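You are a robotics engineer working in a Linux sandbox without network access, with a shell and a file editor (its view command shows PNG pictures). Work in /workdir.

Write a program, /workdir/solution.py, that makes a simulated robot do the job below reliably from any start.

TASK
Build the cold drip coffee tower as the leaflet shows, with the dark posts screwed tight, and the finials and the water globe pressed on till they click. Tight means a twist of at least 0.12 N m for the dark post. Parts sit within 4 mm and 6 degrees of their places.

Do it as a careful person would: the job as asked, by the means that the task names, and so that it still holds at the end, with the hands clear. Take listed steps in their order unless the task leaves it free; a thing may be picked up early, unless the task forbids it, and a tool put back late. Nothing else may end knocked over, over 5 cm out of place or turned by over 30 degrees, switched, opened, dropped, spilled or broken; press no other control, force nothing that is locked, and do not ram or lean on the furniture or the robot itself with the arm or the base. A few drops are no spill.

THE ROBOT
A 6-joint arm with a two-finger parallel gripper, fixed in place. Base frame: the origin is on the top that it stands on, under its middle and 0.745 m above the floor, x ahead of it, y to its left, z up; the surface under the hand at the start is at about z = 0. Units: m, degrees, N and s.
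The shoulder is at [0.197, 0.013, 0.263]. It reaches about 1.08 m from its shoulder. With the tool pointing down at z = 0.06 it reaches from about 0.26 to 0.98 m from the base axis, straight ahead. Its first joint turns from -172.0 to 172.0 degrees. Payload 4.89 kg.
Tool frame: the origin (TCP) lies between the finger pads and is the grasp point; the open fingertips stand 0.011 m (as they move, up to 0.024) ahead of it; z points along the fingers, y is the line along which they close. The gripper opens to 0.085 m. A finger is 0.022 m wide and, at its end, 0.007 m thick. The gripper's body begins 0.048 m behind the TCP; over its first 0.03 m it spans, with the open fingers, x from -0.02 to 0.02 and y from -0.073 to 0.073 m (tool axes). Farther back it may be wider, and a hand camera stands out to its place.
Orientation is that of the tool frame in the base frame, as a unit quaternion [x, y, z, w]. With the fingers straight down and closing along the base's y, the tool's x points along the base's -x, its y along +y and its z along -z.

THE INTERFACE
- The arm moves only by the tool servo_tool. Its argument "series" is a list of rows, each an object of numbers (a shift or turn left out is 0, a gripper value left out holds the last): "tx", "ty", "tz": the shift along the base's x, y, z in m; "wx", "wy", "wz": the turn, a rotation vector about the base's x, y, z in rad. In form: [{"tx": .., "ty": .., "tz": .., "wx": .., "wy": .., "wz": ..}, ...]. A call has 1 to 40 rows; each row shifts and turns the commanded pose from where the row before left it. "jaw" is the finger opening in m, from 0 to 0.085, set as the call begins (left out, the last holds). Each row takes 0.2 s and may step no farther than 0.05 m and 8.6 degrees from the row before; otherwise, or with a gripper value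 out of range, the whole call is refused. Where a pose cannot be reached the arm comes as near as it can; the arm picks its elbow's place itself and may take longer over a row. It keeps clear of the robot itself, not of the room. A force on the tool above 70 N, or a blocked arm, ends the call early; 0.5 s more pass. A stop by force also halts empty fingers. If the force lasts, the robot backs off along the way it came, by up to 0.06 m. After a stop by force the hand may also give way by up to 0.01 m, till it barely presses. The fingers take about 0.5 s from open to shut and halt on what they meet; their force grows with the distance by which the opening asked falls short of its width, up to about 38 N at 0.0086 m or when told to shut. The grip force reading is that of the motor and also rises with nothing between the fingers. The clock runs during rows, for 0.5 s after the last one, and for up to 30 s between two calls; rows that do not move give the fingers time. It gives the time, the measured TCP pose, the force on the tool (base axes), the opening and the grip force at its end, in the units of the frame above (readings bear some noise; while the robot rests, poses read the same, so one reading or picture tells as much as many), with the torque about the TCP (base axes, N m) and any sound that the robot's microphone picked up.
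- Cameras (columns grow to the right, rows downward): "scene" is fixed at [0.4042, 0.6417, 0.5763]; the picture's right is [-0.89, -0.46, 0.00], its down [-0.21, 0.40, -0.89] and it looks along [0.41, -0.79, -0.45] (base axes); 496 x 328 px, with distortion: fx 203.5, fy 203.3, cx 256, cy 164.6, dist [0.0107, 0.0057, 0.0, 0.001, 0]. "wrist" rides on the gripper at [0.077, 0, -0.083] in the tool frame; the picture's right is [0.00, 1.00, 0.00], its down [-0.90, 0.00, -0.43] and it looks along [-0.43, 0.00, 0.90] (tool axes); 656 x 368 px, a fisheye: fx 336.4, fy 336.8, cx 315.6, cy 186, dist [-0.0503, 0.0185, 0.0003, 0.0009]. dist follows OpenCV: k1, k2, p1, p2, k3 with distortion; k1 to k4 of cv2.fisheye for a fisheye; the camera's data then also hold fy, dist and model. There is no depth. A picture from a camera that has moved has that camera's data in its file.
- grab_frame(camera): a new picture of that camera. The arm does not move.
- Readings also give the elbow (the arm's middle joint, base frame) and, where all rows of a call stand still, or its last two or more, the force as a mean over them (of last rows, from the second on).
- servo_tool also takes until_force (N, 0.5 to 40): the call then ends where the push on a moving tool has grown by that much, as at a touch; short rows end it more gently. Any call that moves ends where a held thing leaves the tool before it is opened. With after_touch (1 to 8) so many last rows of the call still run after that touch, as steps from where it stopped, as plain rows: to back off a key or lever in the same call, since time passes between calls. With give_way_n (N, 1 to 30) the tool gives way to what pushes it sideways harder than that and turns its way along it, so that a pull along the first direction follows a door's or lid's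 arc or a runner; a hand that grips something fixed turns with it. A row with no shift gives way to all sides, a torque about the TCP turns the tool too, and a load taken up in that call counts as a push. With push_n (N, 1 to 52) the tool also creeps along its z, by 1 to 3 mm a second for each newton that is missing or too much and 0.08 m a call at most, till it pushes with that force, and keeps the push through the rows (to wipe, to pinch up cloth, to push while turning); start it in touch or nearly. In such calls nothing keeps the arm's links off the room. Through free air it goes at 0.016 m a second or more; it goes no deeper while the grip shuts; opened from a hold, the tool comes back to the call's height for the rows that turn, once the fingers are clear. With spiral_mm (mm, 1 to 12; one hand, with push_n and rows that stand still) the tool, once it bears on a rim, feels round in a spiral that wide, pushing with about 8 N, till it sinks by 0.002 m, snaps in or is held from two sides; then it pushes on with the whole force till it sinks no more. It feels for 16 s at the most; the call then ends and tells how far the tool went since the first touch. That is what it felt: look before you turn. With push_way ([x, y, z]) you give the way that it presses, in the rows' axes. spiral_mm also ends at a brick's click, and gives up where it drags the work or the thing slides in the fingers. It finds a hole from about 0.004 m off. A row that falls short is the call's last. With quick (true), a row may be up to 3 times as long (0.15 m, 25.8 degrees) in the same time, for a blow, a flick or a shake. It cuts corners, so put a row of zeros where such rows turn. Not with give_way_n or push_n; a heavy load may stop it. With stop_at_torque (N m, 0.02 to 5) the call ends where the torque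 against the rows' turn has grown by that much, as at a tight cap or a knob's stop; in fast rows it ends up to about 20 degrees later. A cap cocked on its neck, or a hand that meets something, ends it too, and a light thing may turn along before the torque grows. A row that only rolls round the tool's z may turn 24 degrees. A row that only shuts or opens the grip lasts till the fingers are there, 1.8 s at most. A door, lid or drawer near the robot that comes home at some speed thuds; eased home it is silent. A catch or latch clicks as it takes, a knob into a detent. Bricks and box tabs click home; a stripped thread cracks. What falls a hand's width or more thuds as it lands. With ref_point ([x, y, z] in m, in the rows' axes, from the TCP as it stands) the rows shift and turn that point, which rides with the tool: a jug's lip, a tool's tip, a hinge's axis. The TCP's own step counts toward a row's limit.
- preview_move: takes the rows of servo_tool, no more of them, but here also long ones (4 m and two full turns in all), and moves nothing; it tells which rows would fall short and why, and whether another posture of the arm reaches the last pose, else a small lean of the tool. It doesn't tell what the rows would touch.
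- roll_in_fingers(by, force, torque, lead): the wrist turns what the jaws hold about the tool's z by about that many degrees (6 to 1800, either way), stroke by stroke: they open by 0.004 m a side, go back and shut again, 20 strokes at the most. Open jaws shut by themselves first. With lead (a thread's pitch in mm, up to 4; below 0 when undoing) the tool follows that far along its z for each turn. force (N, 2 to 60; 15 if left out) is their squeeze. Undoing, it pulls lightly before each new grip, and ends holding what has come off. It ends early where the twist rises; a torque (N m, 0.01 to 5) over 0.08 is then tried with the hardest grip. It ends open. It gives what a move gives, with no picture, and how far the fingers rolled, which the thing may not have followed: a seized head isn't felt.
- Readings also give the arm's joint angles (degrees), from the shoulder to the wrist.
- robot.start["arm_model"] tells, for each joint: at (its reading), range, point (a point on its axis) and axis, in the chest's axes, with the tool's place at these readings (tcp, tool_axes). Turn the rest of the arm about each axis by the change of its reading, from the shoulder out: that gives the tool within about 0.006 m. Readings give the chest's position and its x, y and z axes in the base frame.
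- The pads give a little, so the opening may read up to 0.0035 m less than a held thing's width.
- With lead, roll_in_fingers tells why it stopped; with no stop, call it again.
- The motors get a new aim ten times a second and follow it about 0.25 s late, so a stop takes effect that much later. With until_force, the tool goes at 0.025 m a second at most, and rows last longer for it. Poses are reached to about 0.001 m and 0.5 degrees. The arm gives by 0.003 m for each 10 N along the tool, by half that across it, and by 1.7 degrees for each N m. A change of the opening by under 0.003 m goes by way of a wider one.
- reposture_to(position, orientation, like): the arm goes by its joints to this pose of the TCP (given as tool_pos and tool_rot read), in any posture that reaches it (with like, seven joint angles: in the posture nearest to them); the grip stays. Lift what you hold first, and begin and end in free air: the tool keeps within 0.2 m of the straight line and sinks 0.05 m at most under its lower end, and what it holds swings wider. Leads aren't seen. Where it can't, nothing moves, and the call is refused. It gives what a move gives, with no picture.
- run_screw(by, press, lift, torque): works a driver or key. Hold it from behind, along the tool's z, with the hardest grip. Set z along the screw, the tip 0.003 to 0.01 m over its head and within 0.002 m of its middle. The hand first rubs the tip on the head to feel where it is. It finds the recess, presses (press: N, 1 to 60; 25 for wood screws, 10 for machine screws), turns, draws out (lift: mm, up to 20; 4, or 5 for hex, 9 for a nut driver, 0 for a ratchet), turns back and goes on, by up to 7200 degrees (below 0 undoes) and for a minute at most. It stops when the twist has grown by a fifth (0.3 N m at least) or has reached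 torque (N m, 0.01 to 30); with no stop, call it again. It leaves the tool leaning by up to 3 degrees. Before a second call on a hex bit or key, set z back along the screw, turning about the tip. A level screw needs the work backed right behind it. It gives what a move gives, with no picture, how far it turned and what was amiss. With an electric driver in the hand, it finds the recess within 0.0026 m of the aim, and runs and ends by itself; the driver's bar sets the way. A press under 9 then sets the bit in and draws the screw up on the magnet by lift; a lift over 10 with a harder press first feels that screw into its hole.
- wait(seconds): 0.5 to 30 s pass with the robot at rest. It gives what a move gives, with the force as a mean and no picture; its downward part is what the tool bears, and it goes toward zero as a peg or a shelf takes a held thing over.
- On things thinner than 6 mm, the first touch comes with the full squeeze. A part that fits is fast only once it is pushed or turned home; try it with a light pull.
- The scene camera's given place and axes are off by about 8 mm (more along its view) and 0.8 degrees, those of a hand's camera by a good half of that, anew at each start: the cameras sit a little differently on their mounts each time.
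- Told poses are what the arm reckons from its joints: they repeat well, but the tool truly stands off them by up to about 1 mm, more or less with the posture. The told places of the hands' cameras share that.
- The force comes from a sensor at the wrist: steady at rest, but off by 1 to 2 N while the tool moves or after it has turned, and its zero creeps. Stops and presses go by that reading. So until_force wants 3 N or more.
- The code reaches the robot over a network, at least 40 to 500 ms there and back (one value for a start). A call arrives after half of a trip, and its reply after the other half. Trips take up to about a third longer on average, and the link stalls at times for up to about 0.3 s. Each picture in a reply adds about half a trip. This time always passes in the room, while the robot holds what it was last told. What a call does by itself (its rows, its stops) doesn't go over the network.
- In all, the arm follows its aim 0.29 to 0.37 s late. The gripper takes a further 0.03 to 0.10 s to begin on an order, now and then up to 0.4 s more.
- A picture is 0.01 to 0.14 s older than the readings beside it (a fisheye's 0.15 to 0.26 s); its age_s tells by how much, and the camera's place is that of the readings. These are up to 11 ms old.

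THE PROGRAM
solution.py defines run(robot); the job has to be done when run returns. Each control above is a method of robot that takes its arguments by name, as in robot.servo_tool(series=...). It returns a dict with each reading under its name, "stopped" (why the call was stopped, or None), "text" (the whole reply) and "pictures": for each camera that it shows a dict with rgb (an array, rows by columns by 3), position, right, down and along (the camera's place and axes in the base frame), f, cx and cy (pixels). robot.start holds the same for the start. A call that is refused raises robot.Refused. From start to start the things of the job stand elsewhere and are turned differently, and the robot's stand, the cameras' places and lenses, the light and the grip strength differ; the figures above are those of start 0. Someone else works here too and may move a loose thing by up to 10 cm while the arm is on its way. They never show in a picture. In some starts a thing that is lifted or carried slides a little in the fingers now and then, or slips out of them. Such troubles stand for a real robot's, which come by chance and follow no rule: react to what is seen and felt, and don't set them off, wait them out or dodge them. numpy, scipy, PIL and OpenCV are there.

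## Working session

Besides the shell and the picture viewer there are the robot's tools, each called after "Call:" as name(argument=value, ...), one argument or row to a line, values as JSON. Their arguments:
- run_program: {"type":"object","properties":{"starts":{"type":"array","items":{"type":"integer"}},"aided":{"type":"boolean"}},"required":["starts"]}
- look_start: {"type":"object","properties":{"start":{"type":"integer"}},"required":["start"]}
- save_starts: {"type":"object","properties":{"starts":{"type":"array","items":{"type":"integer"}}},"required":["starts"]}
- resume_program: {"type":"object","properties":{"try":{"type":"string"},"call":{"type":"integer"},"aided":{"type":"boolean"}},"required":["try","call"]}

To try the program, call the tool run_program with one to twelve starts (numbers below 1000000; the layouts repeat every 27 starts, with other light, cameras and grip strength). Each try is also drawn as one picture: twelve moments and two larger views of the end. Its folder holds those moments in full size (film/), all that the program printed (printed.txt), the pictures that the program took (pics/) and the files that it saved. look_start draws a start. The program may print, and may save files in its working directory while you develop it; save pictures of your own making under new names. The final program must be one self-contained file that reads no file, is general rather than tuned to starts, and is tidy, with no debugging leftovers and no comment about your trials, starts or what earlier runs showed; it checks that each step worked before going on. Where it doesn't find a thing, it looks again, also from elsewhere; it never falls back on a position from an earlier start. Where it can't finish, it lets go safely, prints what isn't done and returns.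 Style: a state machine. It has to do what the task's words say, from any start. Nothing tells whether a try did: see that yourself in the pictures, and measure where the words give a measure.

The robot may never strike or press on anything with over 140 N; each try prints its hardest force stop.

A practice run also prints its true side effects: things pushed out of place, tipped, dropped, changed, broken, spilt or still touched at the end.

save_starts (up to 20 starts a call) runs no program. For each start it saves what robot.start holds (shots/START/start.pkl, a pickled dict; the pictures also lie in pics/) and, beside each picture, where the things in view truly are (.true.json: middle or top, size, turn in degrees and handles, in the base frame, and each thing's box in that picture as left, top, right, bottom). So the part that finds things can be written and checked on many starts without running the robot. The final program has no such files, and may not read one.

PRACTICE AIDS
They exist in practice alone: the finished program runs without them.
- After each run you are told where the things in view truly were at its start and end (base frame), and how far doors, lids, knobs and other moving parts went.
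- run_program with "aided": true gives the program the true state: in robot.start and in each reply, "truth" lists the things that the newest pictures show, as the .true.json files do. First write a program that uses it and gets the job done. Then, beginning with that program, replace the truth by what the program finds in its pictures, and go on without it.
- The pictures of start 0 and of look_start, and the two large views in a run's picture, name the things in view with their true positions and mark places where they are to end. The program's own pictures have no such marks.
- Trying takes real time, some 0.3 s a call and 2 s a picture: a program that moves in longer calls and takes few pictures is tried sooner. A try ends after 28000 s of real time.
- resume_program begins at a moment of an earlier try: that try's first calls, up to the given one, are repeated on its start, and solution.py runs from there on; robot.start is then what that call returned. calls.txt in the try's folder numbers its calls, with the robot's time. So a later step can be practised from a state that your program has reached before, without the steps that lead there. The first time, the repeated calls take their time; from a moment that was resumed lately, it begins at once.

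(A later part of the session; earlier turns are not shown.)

Call:
run_program(
  starts=[182,183,184,185,186,187,188,189,190,191,192,193],
)

```text
start 182: the program ran to its end; ended at 1296 s after 618 calls; force stops 0; side effects: none; picture: runs/040_start182/film.png
truly, at the start (base frame, m): tower base middle [0.575, -0.21, 0.018], turned 139.0 degrees; pale post middle [0.731, -0.492, 0.082], turned 132.0 degrees; pale post middle [0.691, -0.448, 0.082], turned 132.0 degrees; pale post middle [0.65, -0.403, 0.082], turned 132.0 degrees; coffee carafe middle [0.332, 0.175, 0.041], turned 76.0 degrees; wide ring plate middle [0.768, -0.271, 0.005], turned -45.0 degrees; grounds glass middle [0.633, -0.07, 0.035], turned 147.0 degrees; ceramic filter middle [0.443, -0.146, 0.025], turned -125.0 degrees; drip dish middle [0.403, -0.078, 0.009], turned -145.0 degrees; valve plate middle [0.89, -0.385, 0.005], turned 128.0 degrees; drip valve middle [0.459, -0.031, 0.026], turned -60.0 degrees; globe lid middle [0.581, -0.004, 0.016], turned 30.0 degrees; dark post middle [0.776, -0.452, 0.079], turned 132.0 degrees; brass finial middle [0.502, -0.101, 0.013], turned 177.0 degrees; dark post middle [0.735, -0.407, 0.079], turned 132.0 degrees; brass finial middle [0.448, 0.02, 0.013], turned -53.0 degrees
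truly, at the end (base frame, m): tower base middle [0.575, -0.21, 0.018], turned 139.0 degrees; pale post middle [0.638, -0.223, 0.188], turned 171.0 degrees; pale post middle [0.532, -0.258, 0.188], turned 141.0 degrees; pale post middle [0.555, -0.149, 0.188], turned 110.0 degrees; coffee carafe middle [0.575, -0.21, 0.065], turned 14.0 degrees; wide ring plate middle [0.591, -0.213, 0.121], turned -101.0 degrees; grounds glass middle [0.575, -0.21, 0.153], turned 136.0 degrees; ceramic filter middle [0.574, -0.211, 0.155], turned -115.0 degrees; drip dish middle [0.574, -0.211, 0.19], turned 174.0 degrees; valve plate middle [0.591, -0.213, 0.235], turned -101.0 degrees; drip valve middle [0.574, -0.21, 0.236], turned -81.0 degrees; globe lid middle [0.574, -0.211, 0.338], turned 18.0 degrees; dark post middle [0.638, -0.222, 0.083], turned -119.0 degrees; brass finial middle [0.532, -0.258, 0.253], turned 164.0 degrees; dark post middle [0.533, -0.258, 0.083], turned 97.0 degrees; brass finial middle [0.555, -0.149, 0.253], turned -7.0 degrees
The finial does not go in
The tower is built.

start 183: the program ran to its end; ended at 1151 s after 518 calls; force stops 0; side effects: none; picture: runs/040_start183/film.png
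truly, at the start (base frame, m): tower base middle [0.675, -0.173, 0.018], turned 135.0 degrees; pale post middle [0.791, -0.433, 0.082], turned 151.0 degrees; pale post middle [0.738, -0.404, 0.082], turned 151.0 degrees; pale post middle [0.686, -0.375, 0.082], turned 151.0 degrees; coffee carafe middle [0.483, -0.049, 0.041], turned 2.0 degrees; wide ring plate middle [0.883, -0.242, 0.005], turned -107.0 degrees; grounds glass middle [0.518, -0.21, 0.035], turned -150.0 degrees; ceramic filter middle [0.607, 0.069, 0.025], turned -46.0 degrees; drip dish middle [0.772, 0.002, 0.009], turned -41.0 degrees; valve plate middle [1.025, -0.363, 0.005], turned 59.0 degrees; drip valve middle [0.684, 0.0, 0.026], turned -87.0 degrees; globe lid middle [0.485, 0.189, 0.016], turned 39.0 degrees; dark post middle [0.82, -0.38, 0.079], turned 151.0 degrees; brass finial middle [0.57, -0.079, 0.013], turned 27.0 degrees; dark post middle [0.767, -0.351, 0.079], turned 151.0 degrees; brass finial middle [0.401, 0.169, 0.013], turned -157.0 degrees
truly, at the end (base frame, m): tower base middle [0.675, -0.173, 0.018], turned 134.0 degrees; pale post middle [0.628, -0.217, 0.188], turned -126.0 degrees; pale post middle [0.659, -0.111, 0.188], turned 116.0 degrees; coffee carafe middle [0.675, -0.174, 0.065], turned 17.0 degrees; wide ring plate middle [0.672, -0.157, 0.121], turned 14.0 degrees; grounds glass middle [0.676, -0.174, 0.153], turned -134.0 degrees; ceramic filter middle [0.676, -0.175, 0.155], turned -61.0 degrees; drip dish middle [0.676, -0.174, 0.19], turned -37.0 degrees; valve plate middle [0.671, -0.157, 0.235], turned 14.0 degrees; drip valve middle [0.675, -0.173, 0.236], turned -94.0 degrees; globe lid middle [0.676, -0.174, 0.338], turned 3.0 degrees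; brass finial middle [0.737, -0.191, 0.253], turned 21.0 degrees; dark post middle [0.629, -0.217, 0.083], turned -157.0 degrees; brass finial middle [0.628, -0.217, 0.253], turned 135.0 degrees; dark post middle [0.66, -0.111, 0.083], turned -150.0 degrees; brass finial middle [0.659, -0.111, 0.253], turned -151.0 degrees
The tower is built.

start 184: the program ran to its end; ended at 1351 s after 641 calls; force stops 0; side effects: none; picture: runs/040_start184/film.png
truly, at the start (base frame, m): tower base middle [0.671, -0.176, 0.018], turned 138.0 degrees; pale post middle [0.761, -0.445, 0.082], turned 123.0 degrees; pale post middle [0.728, -0.394, 0.082], turned 123.0 degrees; pale post middle [0.696, -0.344, 0.082], turned 123.0 degrees; coffee carafe middle [0.433, -0.007, 0.041], turned 98.0 degrees; wide ring plate middle [0.855, -0.265, 0.005], turned -43.0 degrees; grounds glass middle [0.616, 0.066, 0.035], turned -23.0 degrees; ceramic filter middle [0.74, -0.013, 0.025], turned 12.0 degrees; drip dish middle [0.463, 0.226, 0.009], turned -36.0 degrees; valve plate middle [1.002, -0.381, 0.005], turned -53.0 degrees; drip valve middle [0.641, -0.016, 0.026], turned 124.0 degrees; globe lid middle [0.501, 0.129, 0.016], turned 66.0 degrees; dark post middle [0.811, -0.412, 0.079], turned 123.0 degrees; brass finial middle [0.499, -0.075, 0.013], turned 97.0 degrees; dark post middle [0.779, -0.362, 0.079], turned 123.0 degrees; brass finial middle [0.59, 0.18, 0.013], turned 59.0 degrees
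truly, at the end (base frame, m): tower base middle [0.669, -0.175, 0.018], turned 137.0 degrees; pale post middle [0.731, -0.189, 0.188], turned 149.0 degrees; pale post middle [0.625, -0.222, 0.188], turned -150.0 degrees; pale post middle [0.65, -0.114, 0.188], turned 90.0 degrees; coffee carafe middle [0.668, -0.174, 0.065], turned 46.0 degrees; wide ring plate middle [0.684, -0.178, 0.121], turned -103.0 degrees; grounds glass middle [0.668, -0.174, 0.153], turned -46.0 degrees; ceramic filter middle [0.668, -0.173, 0.155], turned -9.0 degrees; drip dish middle [0.668, -0.173, 0.19], turned -99.0 degrees; valve plate middle [0.684, -0.178, 0.235], turned -103.0 degrees; drip valve middle [0.668, -0.174, 0.236], turned 141.0 degrees; globe lid middle [0.667, -0.173, 0.338], turned 33.0 degrees; dark post middle [0.731, -0.189, 0.083], turned 92.0 degrees; brass finial middle [0.65, -0.114, 0.253], turned 102.0 degrees; dark post middle [0.625, -0.222, 0.083], turned 107.0 degrees; brass finial middle [0.625, -0.222, 0.253], turned 16.0 degrees
CARRY: the valve is not in the fingers
CARRY: the globe is not in the fingers
The tower is built.

start 185: the program ran to its end; ended at 1092 s after 503 calls; force stops 0; side effects: none; picture: runs/040_start185/film.png
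truly, at the start (base frame, m): tower base middle [0.64, -0.138, 0.018], turned 135.0 degrees; pale post middle [0.75, -0.445, 0.082], turned 135.0 degrees; pale post middle [0.707, -0.403, 0.082], turned 135.0 degrees; pale post middle [0.665, -0.361, 0.082], turned 135.0 degrees; coffee carafe middle [0.431, -0.081, 0.041], turned -53.0 degrees; wide ring plate middle [0.784, -0.234, 0.005], turned 44.0 degrees; grounds glass middle [0.493, 0.223, 0.035], turned 26.0 degrees; ceramic filter middle [0.848, -0.099, 0.025], turned -98.0 degrees; drip dish middle [0.595, -0.282, 0.009], turned 47.0 degrees; valve plate middle [0.956, -0.323, 0.005], turned -13.0 degrees; drip valve middle [0.895, -0.172, 0.026], turned 35.0 degrees; globe lid middle [0.677, 0.045, 0.016], turned 113.0 degrees; dark post middle [0.792, -0.403, 0.079], turned 135.0 degrees; brass finial middle [0.582, 0.154, 0.013], turned 1.0 degrees; dark post middle [0.75, -0.361, 0.079], turned 135.0 degrees; brass finial middle [0.435, 0.251, 0.013], turned -153.0 degrees
truly, at the end (base frame, m): tower base middle [0.639, -0.137, 0.018], turned 135.0 degrees; pale post middle [0.701, -0.154, 0.188], turned 160.0 degrees; pale post middle [0.593, -0.182, 0.188], turned -141.0 degrees; pale post middle [0.622, -0.076, 0.188], turned 100.0 degrees; coffee carafe middle [0.639, -0.136, 0.065], turned -98.0 degrees; wide ring plate middle [0.634, -0.122, 0.121], turned 15.0 degrees; grounds glass middle [0.638, -0.137, 0.153], turned -9.0 degrees; ceramic filter middle [0.638, -0.136, 0.155], turned -104.0 degrees; drip dish middle [0.638, -0.137, 0.19], turned 21.0 degrees; valve plate middle [0.627, -0.148, 0.235], turned 135.0 degrees; drip valve middle [0.638, -0.137, 0.236], turned 38.0 degrees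; globe lid middle [0.637, -0.136, 0.338], turned 98.0 degrees; dark post middle [0.701, -0.154, 0.083], turned -110.0 degrees; brass finial middle [0.593, -0.182, 0.253], turned -6.0 degrees; dark post middle [0.594, -0.183, 0.083], turned 100.0 degrees; brass finial middle [0.622, -0.076, 0.253], turned 151.0 degrees
The tower is built.

start 186: the program ran to its end; ended at 1075 s after 522 calls; force stops 0; side effects: none; picture: runs/040_start186/film.png
truly, at the start (base frame, m): tower base middle [0.662, -0.16, 0.018], turned 135.0 degrees; pale post middle [0.829, -0.5, 0.082], turned 131.0 degrees; pale post middle [0.79, -0.455, 0.082], turned 131.0 degrees; pale post middle [0.751, -0.409, 0.082], turned 131.0 degrees; coffee carafe middle [0.395, 0.061, 0.041], turned -96.0 degrees; wide ring plate middle [0.884, -0.272, 0.005], turned -46.0 degrees; grounds glass middle [0.723, 0.006, 0.035], turned -127.0 degrees; ceramic filter middle [0.503, 0.26, 0.025], turned 148.0 degrees; drip dish middle [0.489, 0.123, 0.009], turned 135.0 degrees; valve plate middle [1.005, -0.4, 0.005], turned 39.0 degrees; drip valve middle [0.875, -0.102, 0.026], turned -158.0 degrees; globe lid middle [0.486, -0.125, 0.016], turned -82.0 degrees; dark post middle [0.875, -0.461, 0.079], turned 131.0 degrees; brass finial middle [0.639, 0.001, 0.013], turned 96.0 degrees; dark post middle [0.836, -0.415, 0.079], turned 131.0 degrees; brass finial middle [0.43, 0.198, 0.013], turned -28.0 degrees
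truly, at the end (base frame, m): tower base middle [0.661, -0.16, 0.018], turned 135.0 degrees; pale post middle [0.724, -0.176, 0.188], turned 176.0 degrees; pale post middle [0.617, -0.205, 0.188], turned -144.0 degrees; pale post middle [0.644, -0.098, 0.188], turned 96.0 degrees; coffee carafe middle [0.662, -0.158, 0.065], turned -101.0 degrees; wide ring plate middle [0.657, -0.143, 0.121], turned 15.0 degrees; grounds glass middle [0.661, -0.158, 0.153], turned -141.0 degrees; ceramic filter middle [0.661, -0.158, 0.155], turned 104.0 degrees; drip dish middle [0.661, -0.157, 0.19], turned 110.0 degrees; valve plate middle [0.657, -0.144, 0.235], turned 15.0 degrees; drip valve middle [0.661, -0.159, 0.236], turned -132.0 degrees; globe lid middle [0.66, -0.159, 0.338], turned -76.0 degrees; dark post middle [0.723, -0.176, 0.083], turned -144.0 degrees; brass finial middle [0.724, -0.176, 0.253], turned 125.0 degrees; dark post middle [0.616, -0.205, 0.083], turned 97.0 degrees; brass finial middle [0.617, -0.205, 0.253], turned -161.0 degrees
The tower is built.

start 187: the program ran to its end; ended at 1167 s after 501 calls; force stops 0; side effects: none; picture: runs/040_start187/film.png
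truly, at the start (base frame, m): tower base middle [0.642, -0.214, 0.018], turned -136.0 degrees; pale post middle [0.768, -0.451, 0.082], turned 116.0 degrees; pale post middle [0.742, -0.397, 0.082], turned 116.0 degrees; pale post middle [0.716, -0.343, 0.082], turned 116.0 degrees; coffee carafe middle [0.558, -0.056, 0.041], turned -110.0 degrees; wide ring plate middle [0.862, -0.257, 0.005], turned -46.0 degrees; grounds glass middle [0.705, 0.014, 0.035], turned -168.0 degrees; ceramic filter middle [0.718, -0.095, 0.025], turned 132.0 degrees; drip dish middle [0.466, 0.002, 0.009], turned 62.0 degrees; valve plate middle [1.017, -0.322, 0.005], turned 48.0 degrees; drip valve middle [0.596, 0.035, 0.026], turned -38.0 degrees; globe lid middle [0.549, 0.164, 0.016], turned 56.0 degrees; dark post middle [0.822, -0.425, 0.079], turned 116.0 degrees; brass finial middle [0.51, 0.266, 0.013], turned 55.0 degrees; dark post middle [0.796, -0.371, 0.079], turned 116.0 degrees; brass finial middle [0.66, -0.033, 0.013], turned 45.0 degrees
truly, at the end (base frame, m): tower base middle [0.641, -0.214, 0.018], turned -136.0 degrees; pale post middle [0.659, -0.153, 0.188], turned 59.0 degrees; pale post middle [0.579, -0.229, 0.188], turned 150.0 degrees; coffee carafe middle [0.641, -0.214, 0.065], turned -137.0 degrees; wide ring plate middle [0.652, -0.226, 0.121], turned -137.0 degrees; grounds glass middle [0.642, -0.215, 0.153], turned 166.0 degrees; ceramic filter middle [0.641, -0.216, 0.155], turned -154.0 degrees; drip dish middle [0.642, -0.216, 0.19], turned 45.0 degrees; valve plate middle [0.652, -0.226, 0.235], turned -136.0 degrees; drip valve middle [0.641, -0.215, 0.236], turned -74.0 degrees; globe lid middle [0.64, -0.215, 0.338], turned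 20.0 degrees; brass finial middle [0.659, -0.153, 0.253], turned -3.0 degrees; dark post middle [0.579, -0.229, 0.083], turned 105.0 degrees; brass finial middle [0.578, -0.229, 0.253], turned 31.0 degrees; dark post middle [0.659, -0.153, 0.083], turned 115.0 degrees; brass finial middle [0.685, -0.261, 0.253], turned -118.0 degrees
The tower is built.

start 188: the program ran to its end; ended at 6397 s after 2687 calls; force stops 0; side effects: tw post1 on the floor; picture: runs/040_start188/film.png
truly, at the start (base frame, m): tower base middle [0.675, -0.173, 0.018], turned 135.0 degrees; pale post middle [0.82, -0.496, 0.082], turned 135.0 degrees; pale post middle [0.778, -0.454, 0.082], turned 135.0 degrees; pale post middle [0.735, -0.411, 0.082], turned 135.0 degrees; coffee carafe middle [0.488, -0.067, 0.041], turned -162.0 degrees; wide ring plate middle [0.874, -0.236, 0.005], turned -45.0 degrees; grounds glass middle [0.58, -0.027, 0.035], turned -133.0 degrees; ceramic filter middle [0.701, 0.011, 0.025], turned -156.0 degrees; drip dish middle [0.517, 0.048, 0.009], turned -54.0 degrees; valve plate middle [1.005, -0.354, 0.005], turned -91.0 degrees; drip valve middle [0.908, -0.133, 0.026], turned 83.0 degrees; globe lid middle [0.452, 0.119, 0.016], turned -42.0 degrees; dark post middle [0.863, -0.454, 0.079], turned 135.0 degrees; brass finial middle [0.634, 0.094, 0.013], turned -125.0 degrees; dark post middle [0.82, -0.411, 0.079], turned 135.0 degrees; brass finial middle [0.407, 0.017, 0.013], turned -2.0 degrees
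truly, at the end (base frame, m): tower base middle [0.675, -0.173, 0.018], turned 135.0 degrees; pale post middle [0.631, -0.218, 0.188], turned -155.0 degrees; pale post middle [1.18, 0.661, -0.735], turned 156.0 degrees; pale post middle [0.659, -0.111, 0.188], turned 99.0 degrees; coffee carafe middle [0.675, -0.173, 0.065], turned -151.0 degrees; wide ring plate middle [0.671, -0.158, 0.121], turned 15.0 degrees; grounds glass middle [0.675, -0.173, 0.153], turned -136.0 degrees; ceramic filter middle [0.675, -0.173, 0.155], turned -171.0 degrees; drip dish middle [0.676, -0.174, 0.19], turned -39.0 degrees; valve plate middle [0.584, 0.17, 0.005], turned -110.0 degrees; drip valve middle [0.824, -0.208, 0.012], turned -15.0 degrees; globe lid middle [0.452, 0.119, 0.016], turned -42.0 degrees; dark post middle [0.737, -0.189, 0.083], turned 82.0 degrees; brass finial middle [0.634, 0.094, 0.013], turned -125.0 degrees; dark post middle [0.63, -0.218, 0.083], turned 99.0 degrees; brass finial middle [0.407, 0.017, 0.013], turned -2.0 degrees
CARRY: the pale post is not in the fingers
INSERT: a move was stopped: it fell short
INSERT: a move was stopped: it fell short
The pale post does not go in
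Not found: pale post
CHECK: the pale post is no longer where it was
Not found: pale post
Not found: pale post
GRASP: the fingers did not close on the pale post as they should
Not found: pale post
GRASP: the fingers did not close on the pale post as they should
Not found: pale post
Not found: pale post
Not found: the pale post, or a way to grip it
Not found: the pale post, or a way to grip it
GRASP: the fingers did not close on the pale post as they should
Not found: pale post
APPROACH: the pale post is not seen as it was
Not found: pale post
APPROACH: the pale post is not seen as it was
GRASP: the fingers did not close on the pale post as they should
Not found: pale post
APPROACH: the pale post is not seen as it was
Not found: pale post
Not found: pale post
Not found: the pale post, or a way to grip it
Not found: the pale post, or a way to grip it
GRASP: the fingers did not close on the pale post as they should
Not found: pale post
APPROACH: the pale post is not seen as it was
Not found: pale post
Not found: pale post
Not found: the pale post, or a way to grip it
Not found: the pale post, or a way to grip it
GRASP: the fingers did not close on the pale post as they should
Not found: pale post
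APPROACH: the pale post is not seen as it was
Not found: pale post
APPROACH: the pale post is not seen as it was
Not found: pale post
APPROACH: the pale post is not seen as it was
Not found: pale post
Not found: pale post
Not found: the pale post, or a way to grip it
Not found: the pale post, or a way to grip it
GRASP: the fingers did not close on the pale post as they should
Not found: pale post
Not found: pale post
Not found: the pale post, or a way to grip it
Not found: the pale post, or a way to grip it
GRASP: the fingers did not close on the pale post as they should
Not found: pale post
Not found: pale post
Not found: the pale post, or a way to grip it
Not found: the pale post, or a way to grip it
Not found: the pale post, or a way to grip it
Not found: the pale post, or a way to grip it
Not done: pale post, valve plate, finial, finial, finial, valve, globe, lid

start 189: the program ran to its end; ended at 1051 s after 521 calls; force stops 0; side effects: none; picture: runs/040_start189/film.png
truly, at the start (base frame, m): tower base middle [0.637, -0.17, 0.018], turned 131.0 degrees; pale post middle [0.784, -0.477, 0.082], turned 132.0 degrees; pale post middle [0.744, -0.433, 0.082], turned 132.0 degrees; pale post middle [0.704, -0.388, 0.082], turned 132.0 degrees; coffee carafe middle [0.469, -0.108, 0.041], turned 132.0 degrees; wide ring plate middle [0.853, -0.229, 0.005], turned -147.0 degrees; grounds glass middle [0.482, 0.256, 0.035], turned 124.0 degrees; ceramic filter middle [0.606, 0.015, 0.025], turned -88.0 degrees; drip dish middle [0.505, 0.025, 0.009], turned 139.0 degrees; valve plate middle [1.033, -0.357, 0.005], turned 57.0 degrees; drip valve middle [0.9, -0.423, 0.026], turned -46.0 degrees; globe lid middle [0.481, 0.133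, 0.016], turned 115.0 degrees; dark post middle [0.829, -0.437, 0.079], turned 132.0 degrees; brass finial middle [0.61, 0.096, 0.013], turned 144.0 degrees; dark post middle [0.788, -0.392, 0.079], turned 132.0 degrees; brass finial middle [0.704, 0.063, 0.013], turned -138.0 degrees
truly, at the end (base frame, m): tower base middle [0.637, -0.17, 0.018], turned 131.0 degrees; pale post middle [0.698, -0.191, 0.188], turned 154.0 degrees; pale post middle [0.589, -0.211, 0.188], turned -147.0 degrees; pale post middle [0.625, -0.107, 0.188], turned 93.0 degrees; coffee carafe middle [0.637, -0.17, 0.065], turned 143.0 degrees; wide ring plate middle [0.653, -0.175, 0.121], turned -109.0 degrees; grounds glass middle [0.638, -0.171, 0.153], turned 94.0 degrees; ceramic filter middle [0.639, -0.172, 0.155], turned -108.0 degrees; drip dish middle [0.639, -0.171, 0.19], turned 161.0 degrees; valve plate middle [0.626, -0.181, 0.235], turned 131.0 degrees; drip valve middle [0.638, -0.17, 0.236], turned -126.0 degrees; globe lid middle [0.638, -0.17, 0.338], turned 86.0 degrees; dark post middle [0.698, -0.191, 0.083], turned 82.0 degrees; brass finial middle [0.625, -0.107, 0.253], turned 84.0 degrees; dark post middle [0.589, -0.212, 0.083], turned 95.0 degrees; brass finial middle [0.698, -0.191, 0.253], turned -156.0 degrees
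The tower is built.

start 190: the program ran to its end; ended at 1282 s after 669 calls; force stops 0; side effects: none; picture: runs/040_start190/film.png
truly, at the start (base frame, m): tower base middle [0.605, -0.103, 0.018], turned 135.0 degrees; pale post middle [0.724, -0.38, 0.082], turned 135.0 degrees; pale post middle [0.682, -0.337, 0.082], turned 135.0 degrees; pale post middle [0.64, -0.295, 0.082], turned 135.0 degrees; coffee carafe middle [0.449, -0.013, 0.041], turned -127.0 degrees; wide ring plate middle [0.814, -0.148, 0.005], turned -43.0 degrees; grounds glass middle [0.473, -0.165, 0.035], turned -46.0 degrees; ceramic filter middle [0.432, 0.329, 0.025], turned 109.0 degrees; drip dish middle [0.521, 0.234, 0.009], turned -43.0 degrees; valve plate middle [0.995, -0.265, 0.005], turned -45.0 degrees; drip valve middle [0.856, -0.278, 0.026], turned 81.0 degrees; globe lid middle [0.39, 0.243, 0.016], turned 118.0 degrees; dark post middle [0.767, -0.337, 0.079], turned 135.0 degrees; brass finial middle [0.571, 0.109, 0.013], turned -88.0 degrees; dark post middle [0.724, -0.295, 0.079], turned 135.0 degrees; brass finial middle [0.604, 0.065, 0.013], turned 58.0 degrees
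truly, at the end (base frame, m): tower base middle [0.604, -0.103, 0.018], turned 134.0 degrees; pale post middle [0.557, -0.147, 0.188], turned -141.0 degrees; pale post middle [0.588, -0.04, 0.188], turned 100.0 degrees; coffee carafe middle [0.604, -0.101, 0.065], turned -123.0 degrees; wide ring plate middle [0.6, -0.087, 0.121], turned 15.0 degrees; grounds glass middle [0.604, -0.102, 0.153], turned -70.0 degrees; ceramic filter middle [0.605, -0.101, 0.155], turned 55.0 degrees; drip dish middle [0.604, -0.101, 0.19], turned -78.0 degrees; valve plate middle [0.619, -0.107, 0.235], turned -106.0 degrees; drip valve middle [0.604, -0.102, 0.236], turned -2.0 degrees; globe lid middle [0.604, -0.101, 0.338], turned 72.0 degrees; brass finial middle [0.588, -0.04, 0.253], turned -64.0 degrees; dark post middle [0.558, -0.147, 0.083], turned 106.0 degrees; brass finial middle [0.557, -0.147, 0.253], turned 2.0 degrees; dark post middle [0.588, -0.041, 0.083], turned 119.0 degrees; brass finial middle [0.665, -0.119, 0.253], turned -95.0 degrees
CARRY: the valve plate is not in the fingers
CARRY: the valve plate is not in the fingers
RECOVER: a move was stopped: stopped in row 2: the held thing left the tool; the commanded pose is now the measured one
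APPROACH: the valve is no longer where it was
CARRY: the finial is not in the fingers
The tower is built.

start 191: the program ran to its end; ended at 1243 s after 531 calls; force stops 0; side effects: none; picture: runs/040_start191/film.png
truly, at the start (base frame, m): tower base middle [0.684, -0.195, 0.018], turned -47.0 degrees; pale post middle [0.8, -0.503, 0.082], turned 130.0 degrees; pale post middle [0.761, -0.457, 0.082], turned 130.0 degrees; pale post middle [0.722, -0.411, 0.082], turned 130.0 degrees; coffee carafe middle [0.498, -0.137, 0.041], turned 137.0 degrees; wide ring plate middle [0.909, -0.161, 0.005], turned -39.0 degrees; grounds glass middle [0.602, -0.061, 0.035], turned 149.0 degrees; ceramic filter middle [0.441, 0.246, 0.025], turned 25.0 degrees; drip dish middle [0.491, -0.01, 0.009], turned -120.0 degrees; valve plate middle [0.985, -0.365, 0.005], turned 178.0 degrees; drip valve middle [0.689, 0.001, 0.026], turned -5.0 degrees; globe lid middle [0.41, 0.125, 0.016], turned -167.0 degrees; dark post middle [0.846, -0.464, 0.079], turned 130.0 degrees; dark post middle [0.807, -0.418, 0.079], turned 130.0 degrees; brass finial middle [0.569, 0.063, 0.013], turned 106.0 degrees; dark post middle [0.768, -0.372, 0.079], turned 130.0 degrees
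truly, at the end (base frame, m): tower base middle [0.685, -0.196, 0.018], turned -48.0 degrees; pale post middle [0.624, -0.177, 0.188], turned 152.0 degrees; pale post middle [0.733, -0.153, 0.188], turned -149.0 degrees; coffee carafe middle [0.685, -0.196, 0.065], turned 150.0 degrees; wide ring plate middle [0.697, -0.185, 0.121], turned -48.0 degrees; grounds glass middle [0.685, -0.196, 0.153], turned 142.0 degrees; ceramic filter middle [0.686, -0.196, 0.155], turned -132.0 degrees; drip dish middle [0.685, -0.196, 0.19], turned -129.0 degrees; valve plate middle [0.688, -0.212, 0.235], turned -168.0 degrees; globe lid middle [0.685, -0.195, 0.338], turned 165.0 degrees; brass finial middle [0.698, -0.259, 0.253], turned 63.0 degrees; dark post middle [0.624, -0.176, 0.083], turned 104.0 degrees; brass finial middle [0.733, -0.153, 0.253], turned 86.0 degrees; dark post middle [0.732, -0.153, 0.083], turned 104.0 degrees; brass finial middle [0.624, -0.177, 0.253], turned 154.0 degrees; water globe middle [0.684, -0.196, 0.289], turned -76.0 degrees
The tower is built.

start 192: the program ran to its end; ended at 1116 s after 519 calls; force stops 0; side effects: none; picture: runs/040_start192/film.png
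truly, at the start (base frame, m): tower base middle [0.687, -0.204, 0.018], turned 139.0 degrees; pale post middle [0.819, -0.508, 0.082], turned 124.0 degrees; pale post middle [0.786, -0.458, 0.082], turned 124.0 degrees; pale post middle [0.752, -0.409, 0.082], turned 124.0 degrees; coffee carafe middle [0.477, -0.092, 0.041], turned -50.0 degrees; wide ring plate middle [0.914, -0.175, 0.005], turned -45.0 degrees; grounds glass middle [0.72, 0.011, 0.035], turned -122.0 degrees; ceramic filter middle [0.619, -0.023, 0.025], turned 137.0 degrees; drip dish middle [0.492, 0.197, 0.009], turned -2.0 degrees; valve plate middle [0.996, -0.345, 0.005], turned 105.0 degrees; drip valve middle [0.621, 0.062, 0.026], turned -53.0 degrees; globe lid middle [0.419, 0.09, 0.016], turned 143.0 degrees; dark post middle [0.869, -0.475, 0.079], turned 124.0 degrees; brass finial middle [0.778, -0.022, 0.013], turned -170.0 degrees; dark post middle [0.835, -0.425, 0.079], turned 124.0 degrees; brass finial middle [0.576, -0.056, 0.013], turned 23.0 degrees
truly, at the end (base frame, m): tower base middle [0.686, -0.204, 0.018], turned 139.0 degrees; pale post middle [0.749, -0.216, 0.188], turned 173.0 degrees; pale post middle [0.644, -0.252, 0.188], turned -146.0 degrees; pale post middle [0.665, -0.144, 0.188], turned 94.0 degrees; coffee carafe middle [0.686, -0.204, 0.065], turned -90.0 degrees; wide ring plate middle [0.68, -0.189, 0.121], turned 19.0 degrees; grounds glass middle [0.685, -0.204, 0.153], turned -143.0 degrees; ceramic filter middle [0.685, -0.203, 0.155], turned 117.0 degrees; drip dish middle [0.684, -0.203, 0.19], turned -32.0 degrees; valve plate middle [0.701, -0.207, 0.235], turned -101.0 degrees; drip valve middle [0.685, -0.204, 0.236], turned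 -74.0 degrees; globe lid middle [0.684, -0.204, 0.338], turned 122.0 degrees; dark post middle [0.749, -0.216, 0.083], turned 96.0 degrees; brass finial middle [0.749, -0.216, 0.253], turned 169.0 degrees; dark post middle [0.644, -0.252, 0.083], turned 103.0 degrees; brass finial middle [0.665, -0.144, 0.253], turned 23.0 degrees
The tower is built.

start 193: the program ran to its end; ended at 1319 s after 526 calls; force stops 0; side effects: none; picture: runs/040_start193/film.png
truly, at the start (base frame, m): tower base middle [0.64, -0.196, 0.018], turned 120.0 degrees; pale post middle [0.802, -0.418, 0.082], turned 132.0 degrees; pale post middle [0.761, -0.373, 0.082], turned 132.0 degrees; pale post middle [0.721, -0.329, 0.082], turned 132.0 degrees; coffee carafe middle [0.479, -0.116, 0.041], turned 134.0 degrees; wide ring plate middle [0.917, -0.236, 0.005], turned -42.0 degrees; grounds glass middle [0.322, 0.101, 0.035], turned -104.0 degrees; ceramic filter middle [0.444, 0.175, 0.025], turned 22.0 degrees; drip dish middle [0.556, -0.044, 0.009], turned -79.0 degrees; valve plate middle [0.999, -0.386, 0.005], turned -144.0 degrees; drip valve middle [0.745, -0.031, 0.026], turned -161.0 degrees; globe lid middle [0.493, 0.077, 0.016], turned -104.0 degrees; dark post middle [0.846, -0.377, 0.079], turned 132.0 degrees; brass finial middle [0.604, 0.07, 0.013], turned 167.0 degrees; dark post middle [0.806, -0.333, 0.079], turned 132.0 degrees; brass finial middle [0.62, 0.028, 0.013], turned 177.0 degrees
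truly, at the end (base frame, m): tower base middle [0.639, -0.195, 0.018], turned 120.0 degrees; pale post middle [0.695, -0.226, 0.188], turned 141.0 degrees; pale post middle [0.639, -0.13, 0.188], turned 82.0 degrees; pale post middle [0.584, -0.226, 0.188], turned -177.0 degrees; coffee carafe middle [0.639, -0.194, 0.065], turned 134.0 degrees; wide ring plate middle [0.639, -0.178, 0.121], turned 0.0 degrees; grounds glass middle [0.639, -0.194, 0.153], turned -113.0 degrees; ceramic filter middle [0.639, -0.193, 0.155], turned -19.0 degrees; drip dish middle [0.639, -0.194, 0.19], turned -89.0 degrees; valve plate middle [0.639, -0.178, 0.235], turned -1.0 degrees; drip valve middle [0.638, -0.194, 0.236], turned 119.0 degrees; globe lid middle [0.638, -0.194, 0.338], turned -125.0 degrees; dark post middle [0.695, -0.227, 0.083], turned 95.0 degrees; brass finial middle [0.639, -0.13, 0.253], turned -153.0 degrees; dark post middle [0.584, -0.227, 0.083], turned 95.0 degrees; brass finial middle [0.584, -0.226, 0.253], turned 148.0 degrees
APPROACH: the ring plate is not seen as it was
The tower is built.
```

```bash
cd /workdir; cmp solution.py keep/final_v11.py && cmp solution.py runs/040_start193/solution.py && echo same; for s in 182 184 188 190; do echo == $s; head -7 runs/040_start$s/printed.txt; done
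```

```text
same
== 182
The finial does not go in
The tower is built.
== 184
CARRY: the valve is not in the fingers
CARRY: the globe is not in the fingers
The tower is built.
== 188
CARRY: the pale post is not in the fingers
INSERT: a move was stopped: it fell short
INSERT: a move was stopped: it fell short
The pale post does not go in
Not found: pale post
CHECK: the pale post is no longer where it was
Not found: pale post
== 190
CARRY: the valve plate is not in the fingers
CARRY: the valve plate is not in the fingers
RECOVER: a move was stopped: stopped in row 2: the held thing left the tool; the commanded pose is now the measured one
APPROACH: the valve is no longer where it was
CARRY: the finial is not in the fingers
The tower is built.
```

View /workdir/runs/040_start188/film.png

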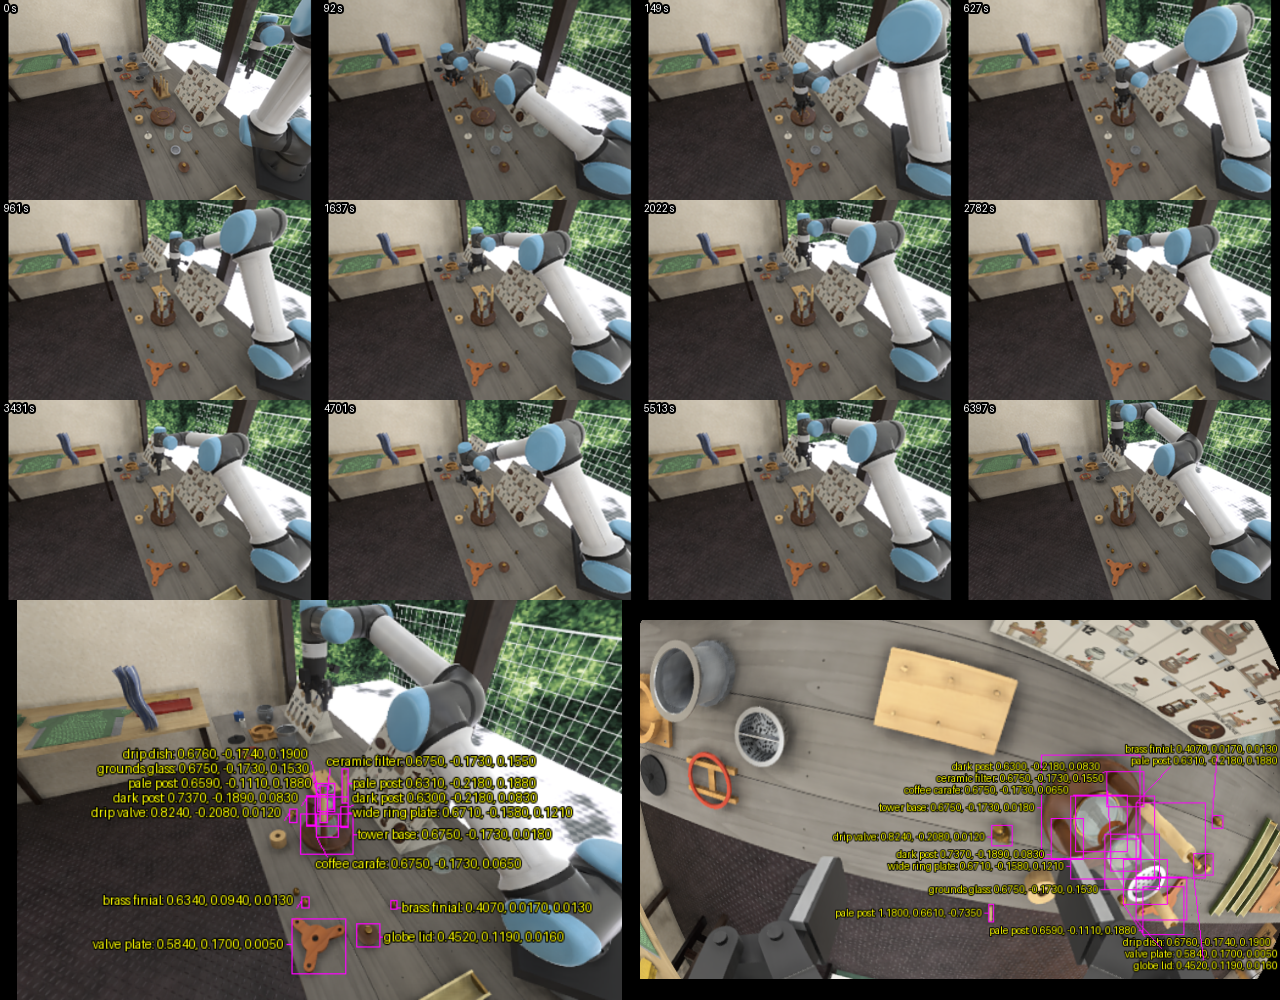

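View /workdir/runs/040_start182/film.png

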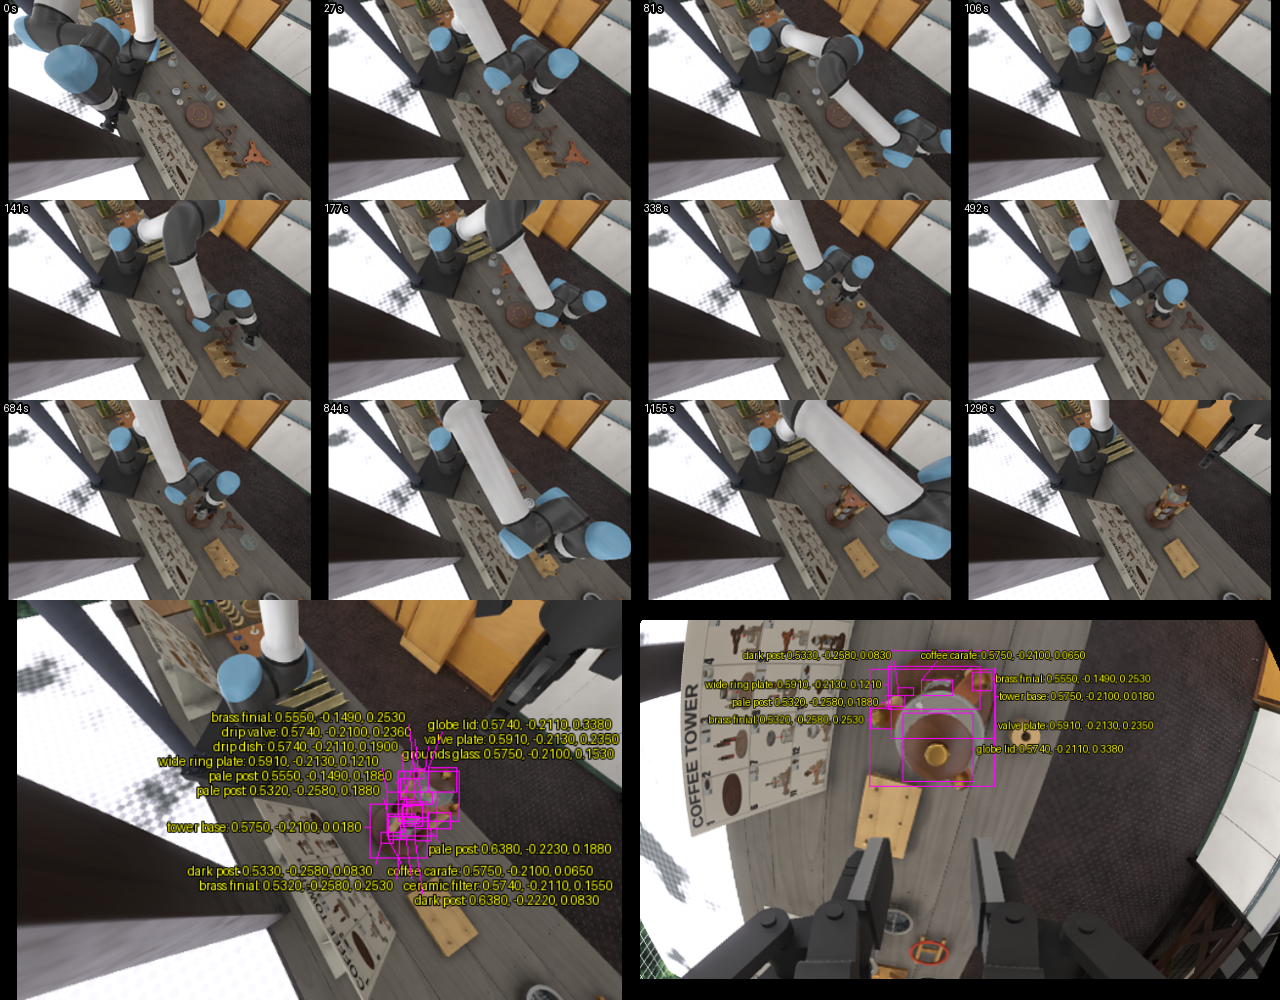

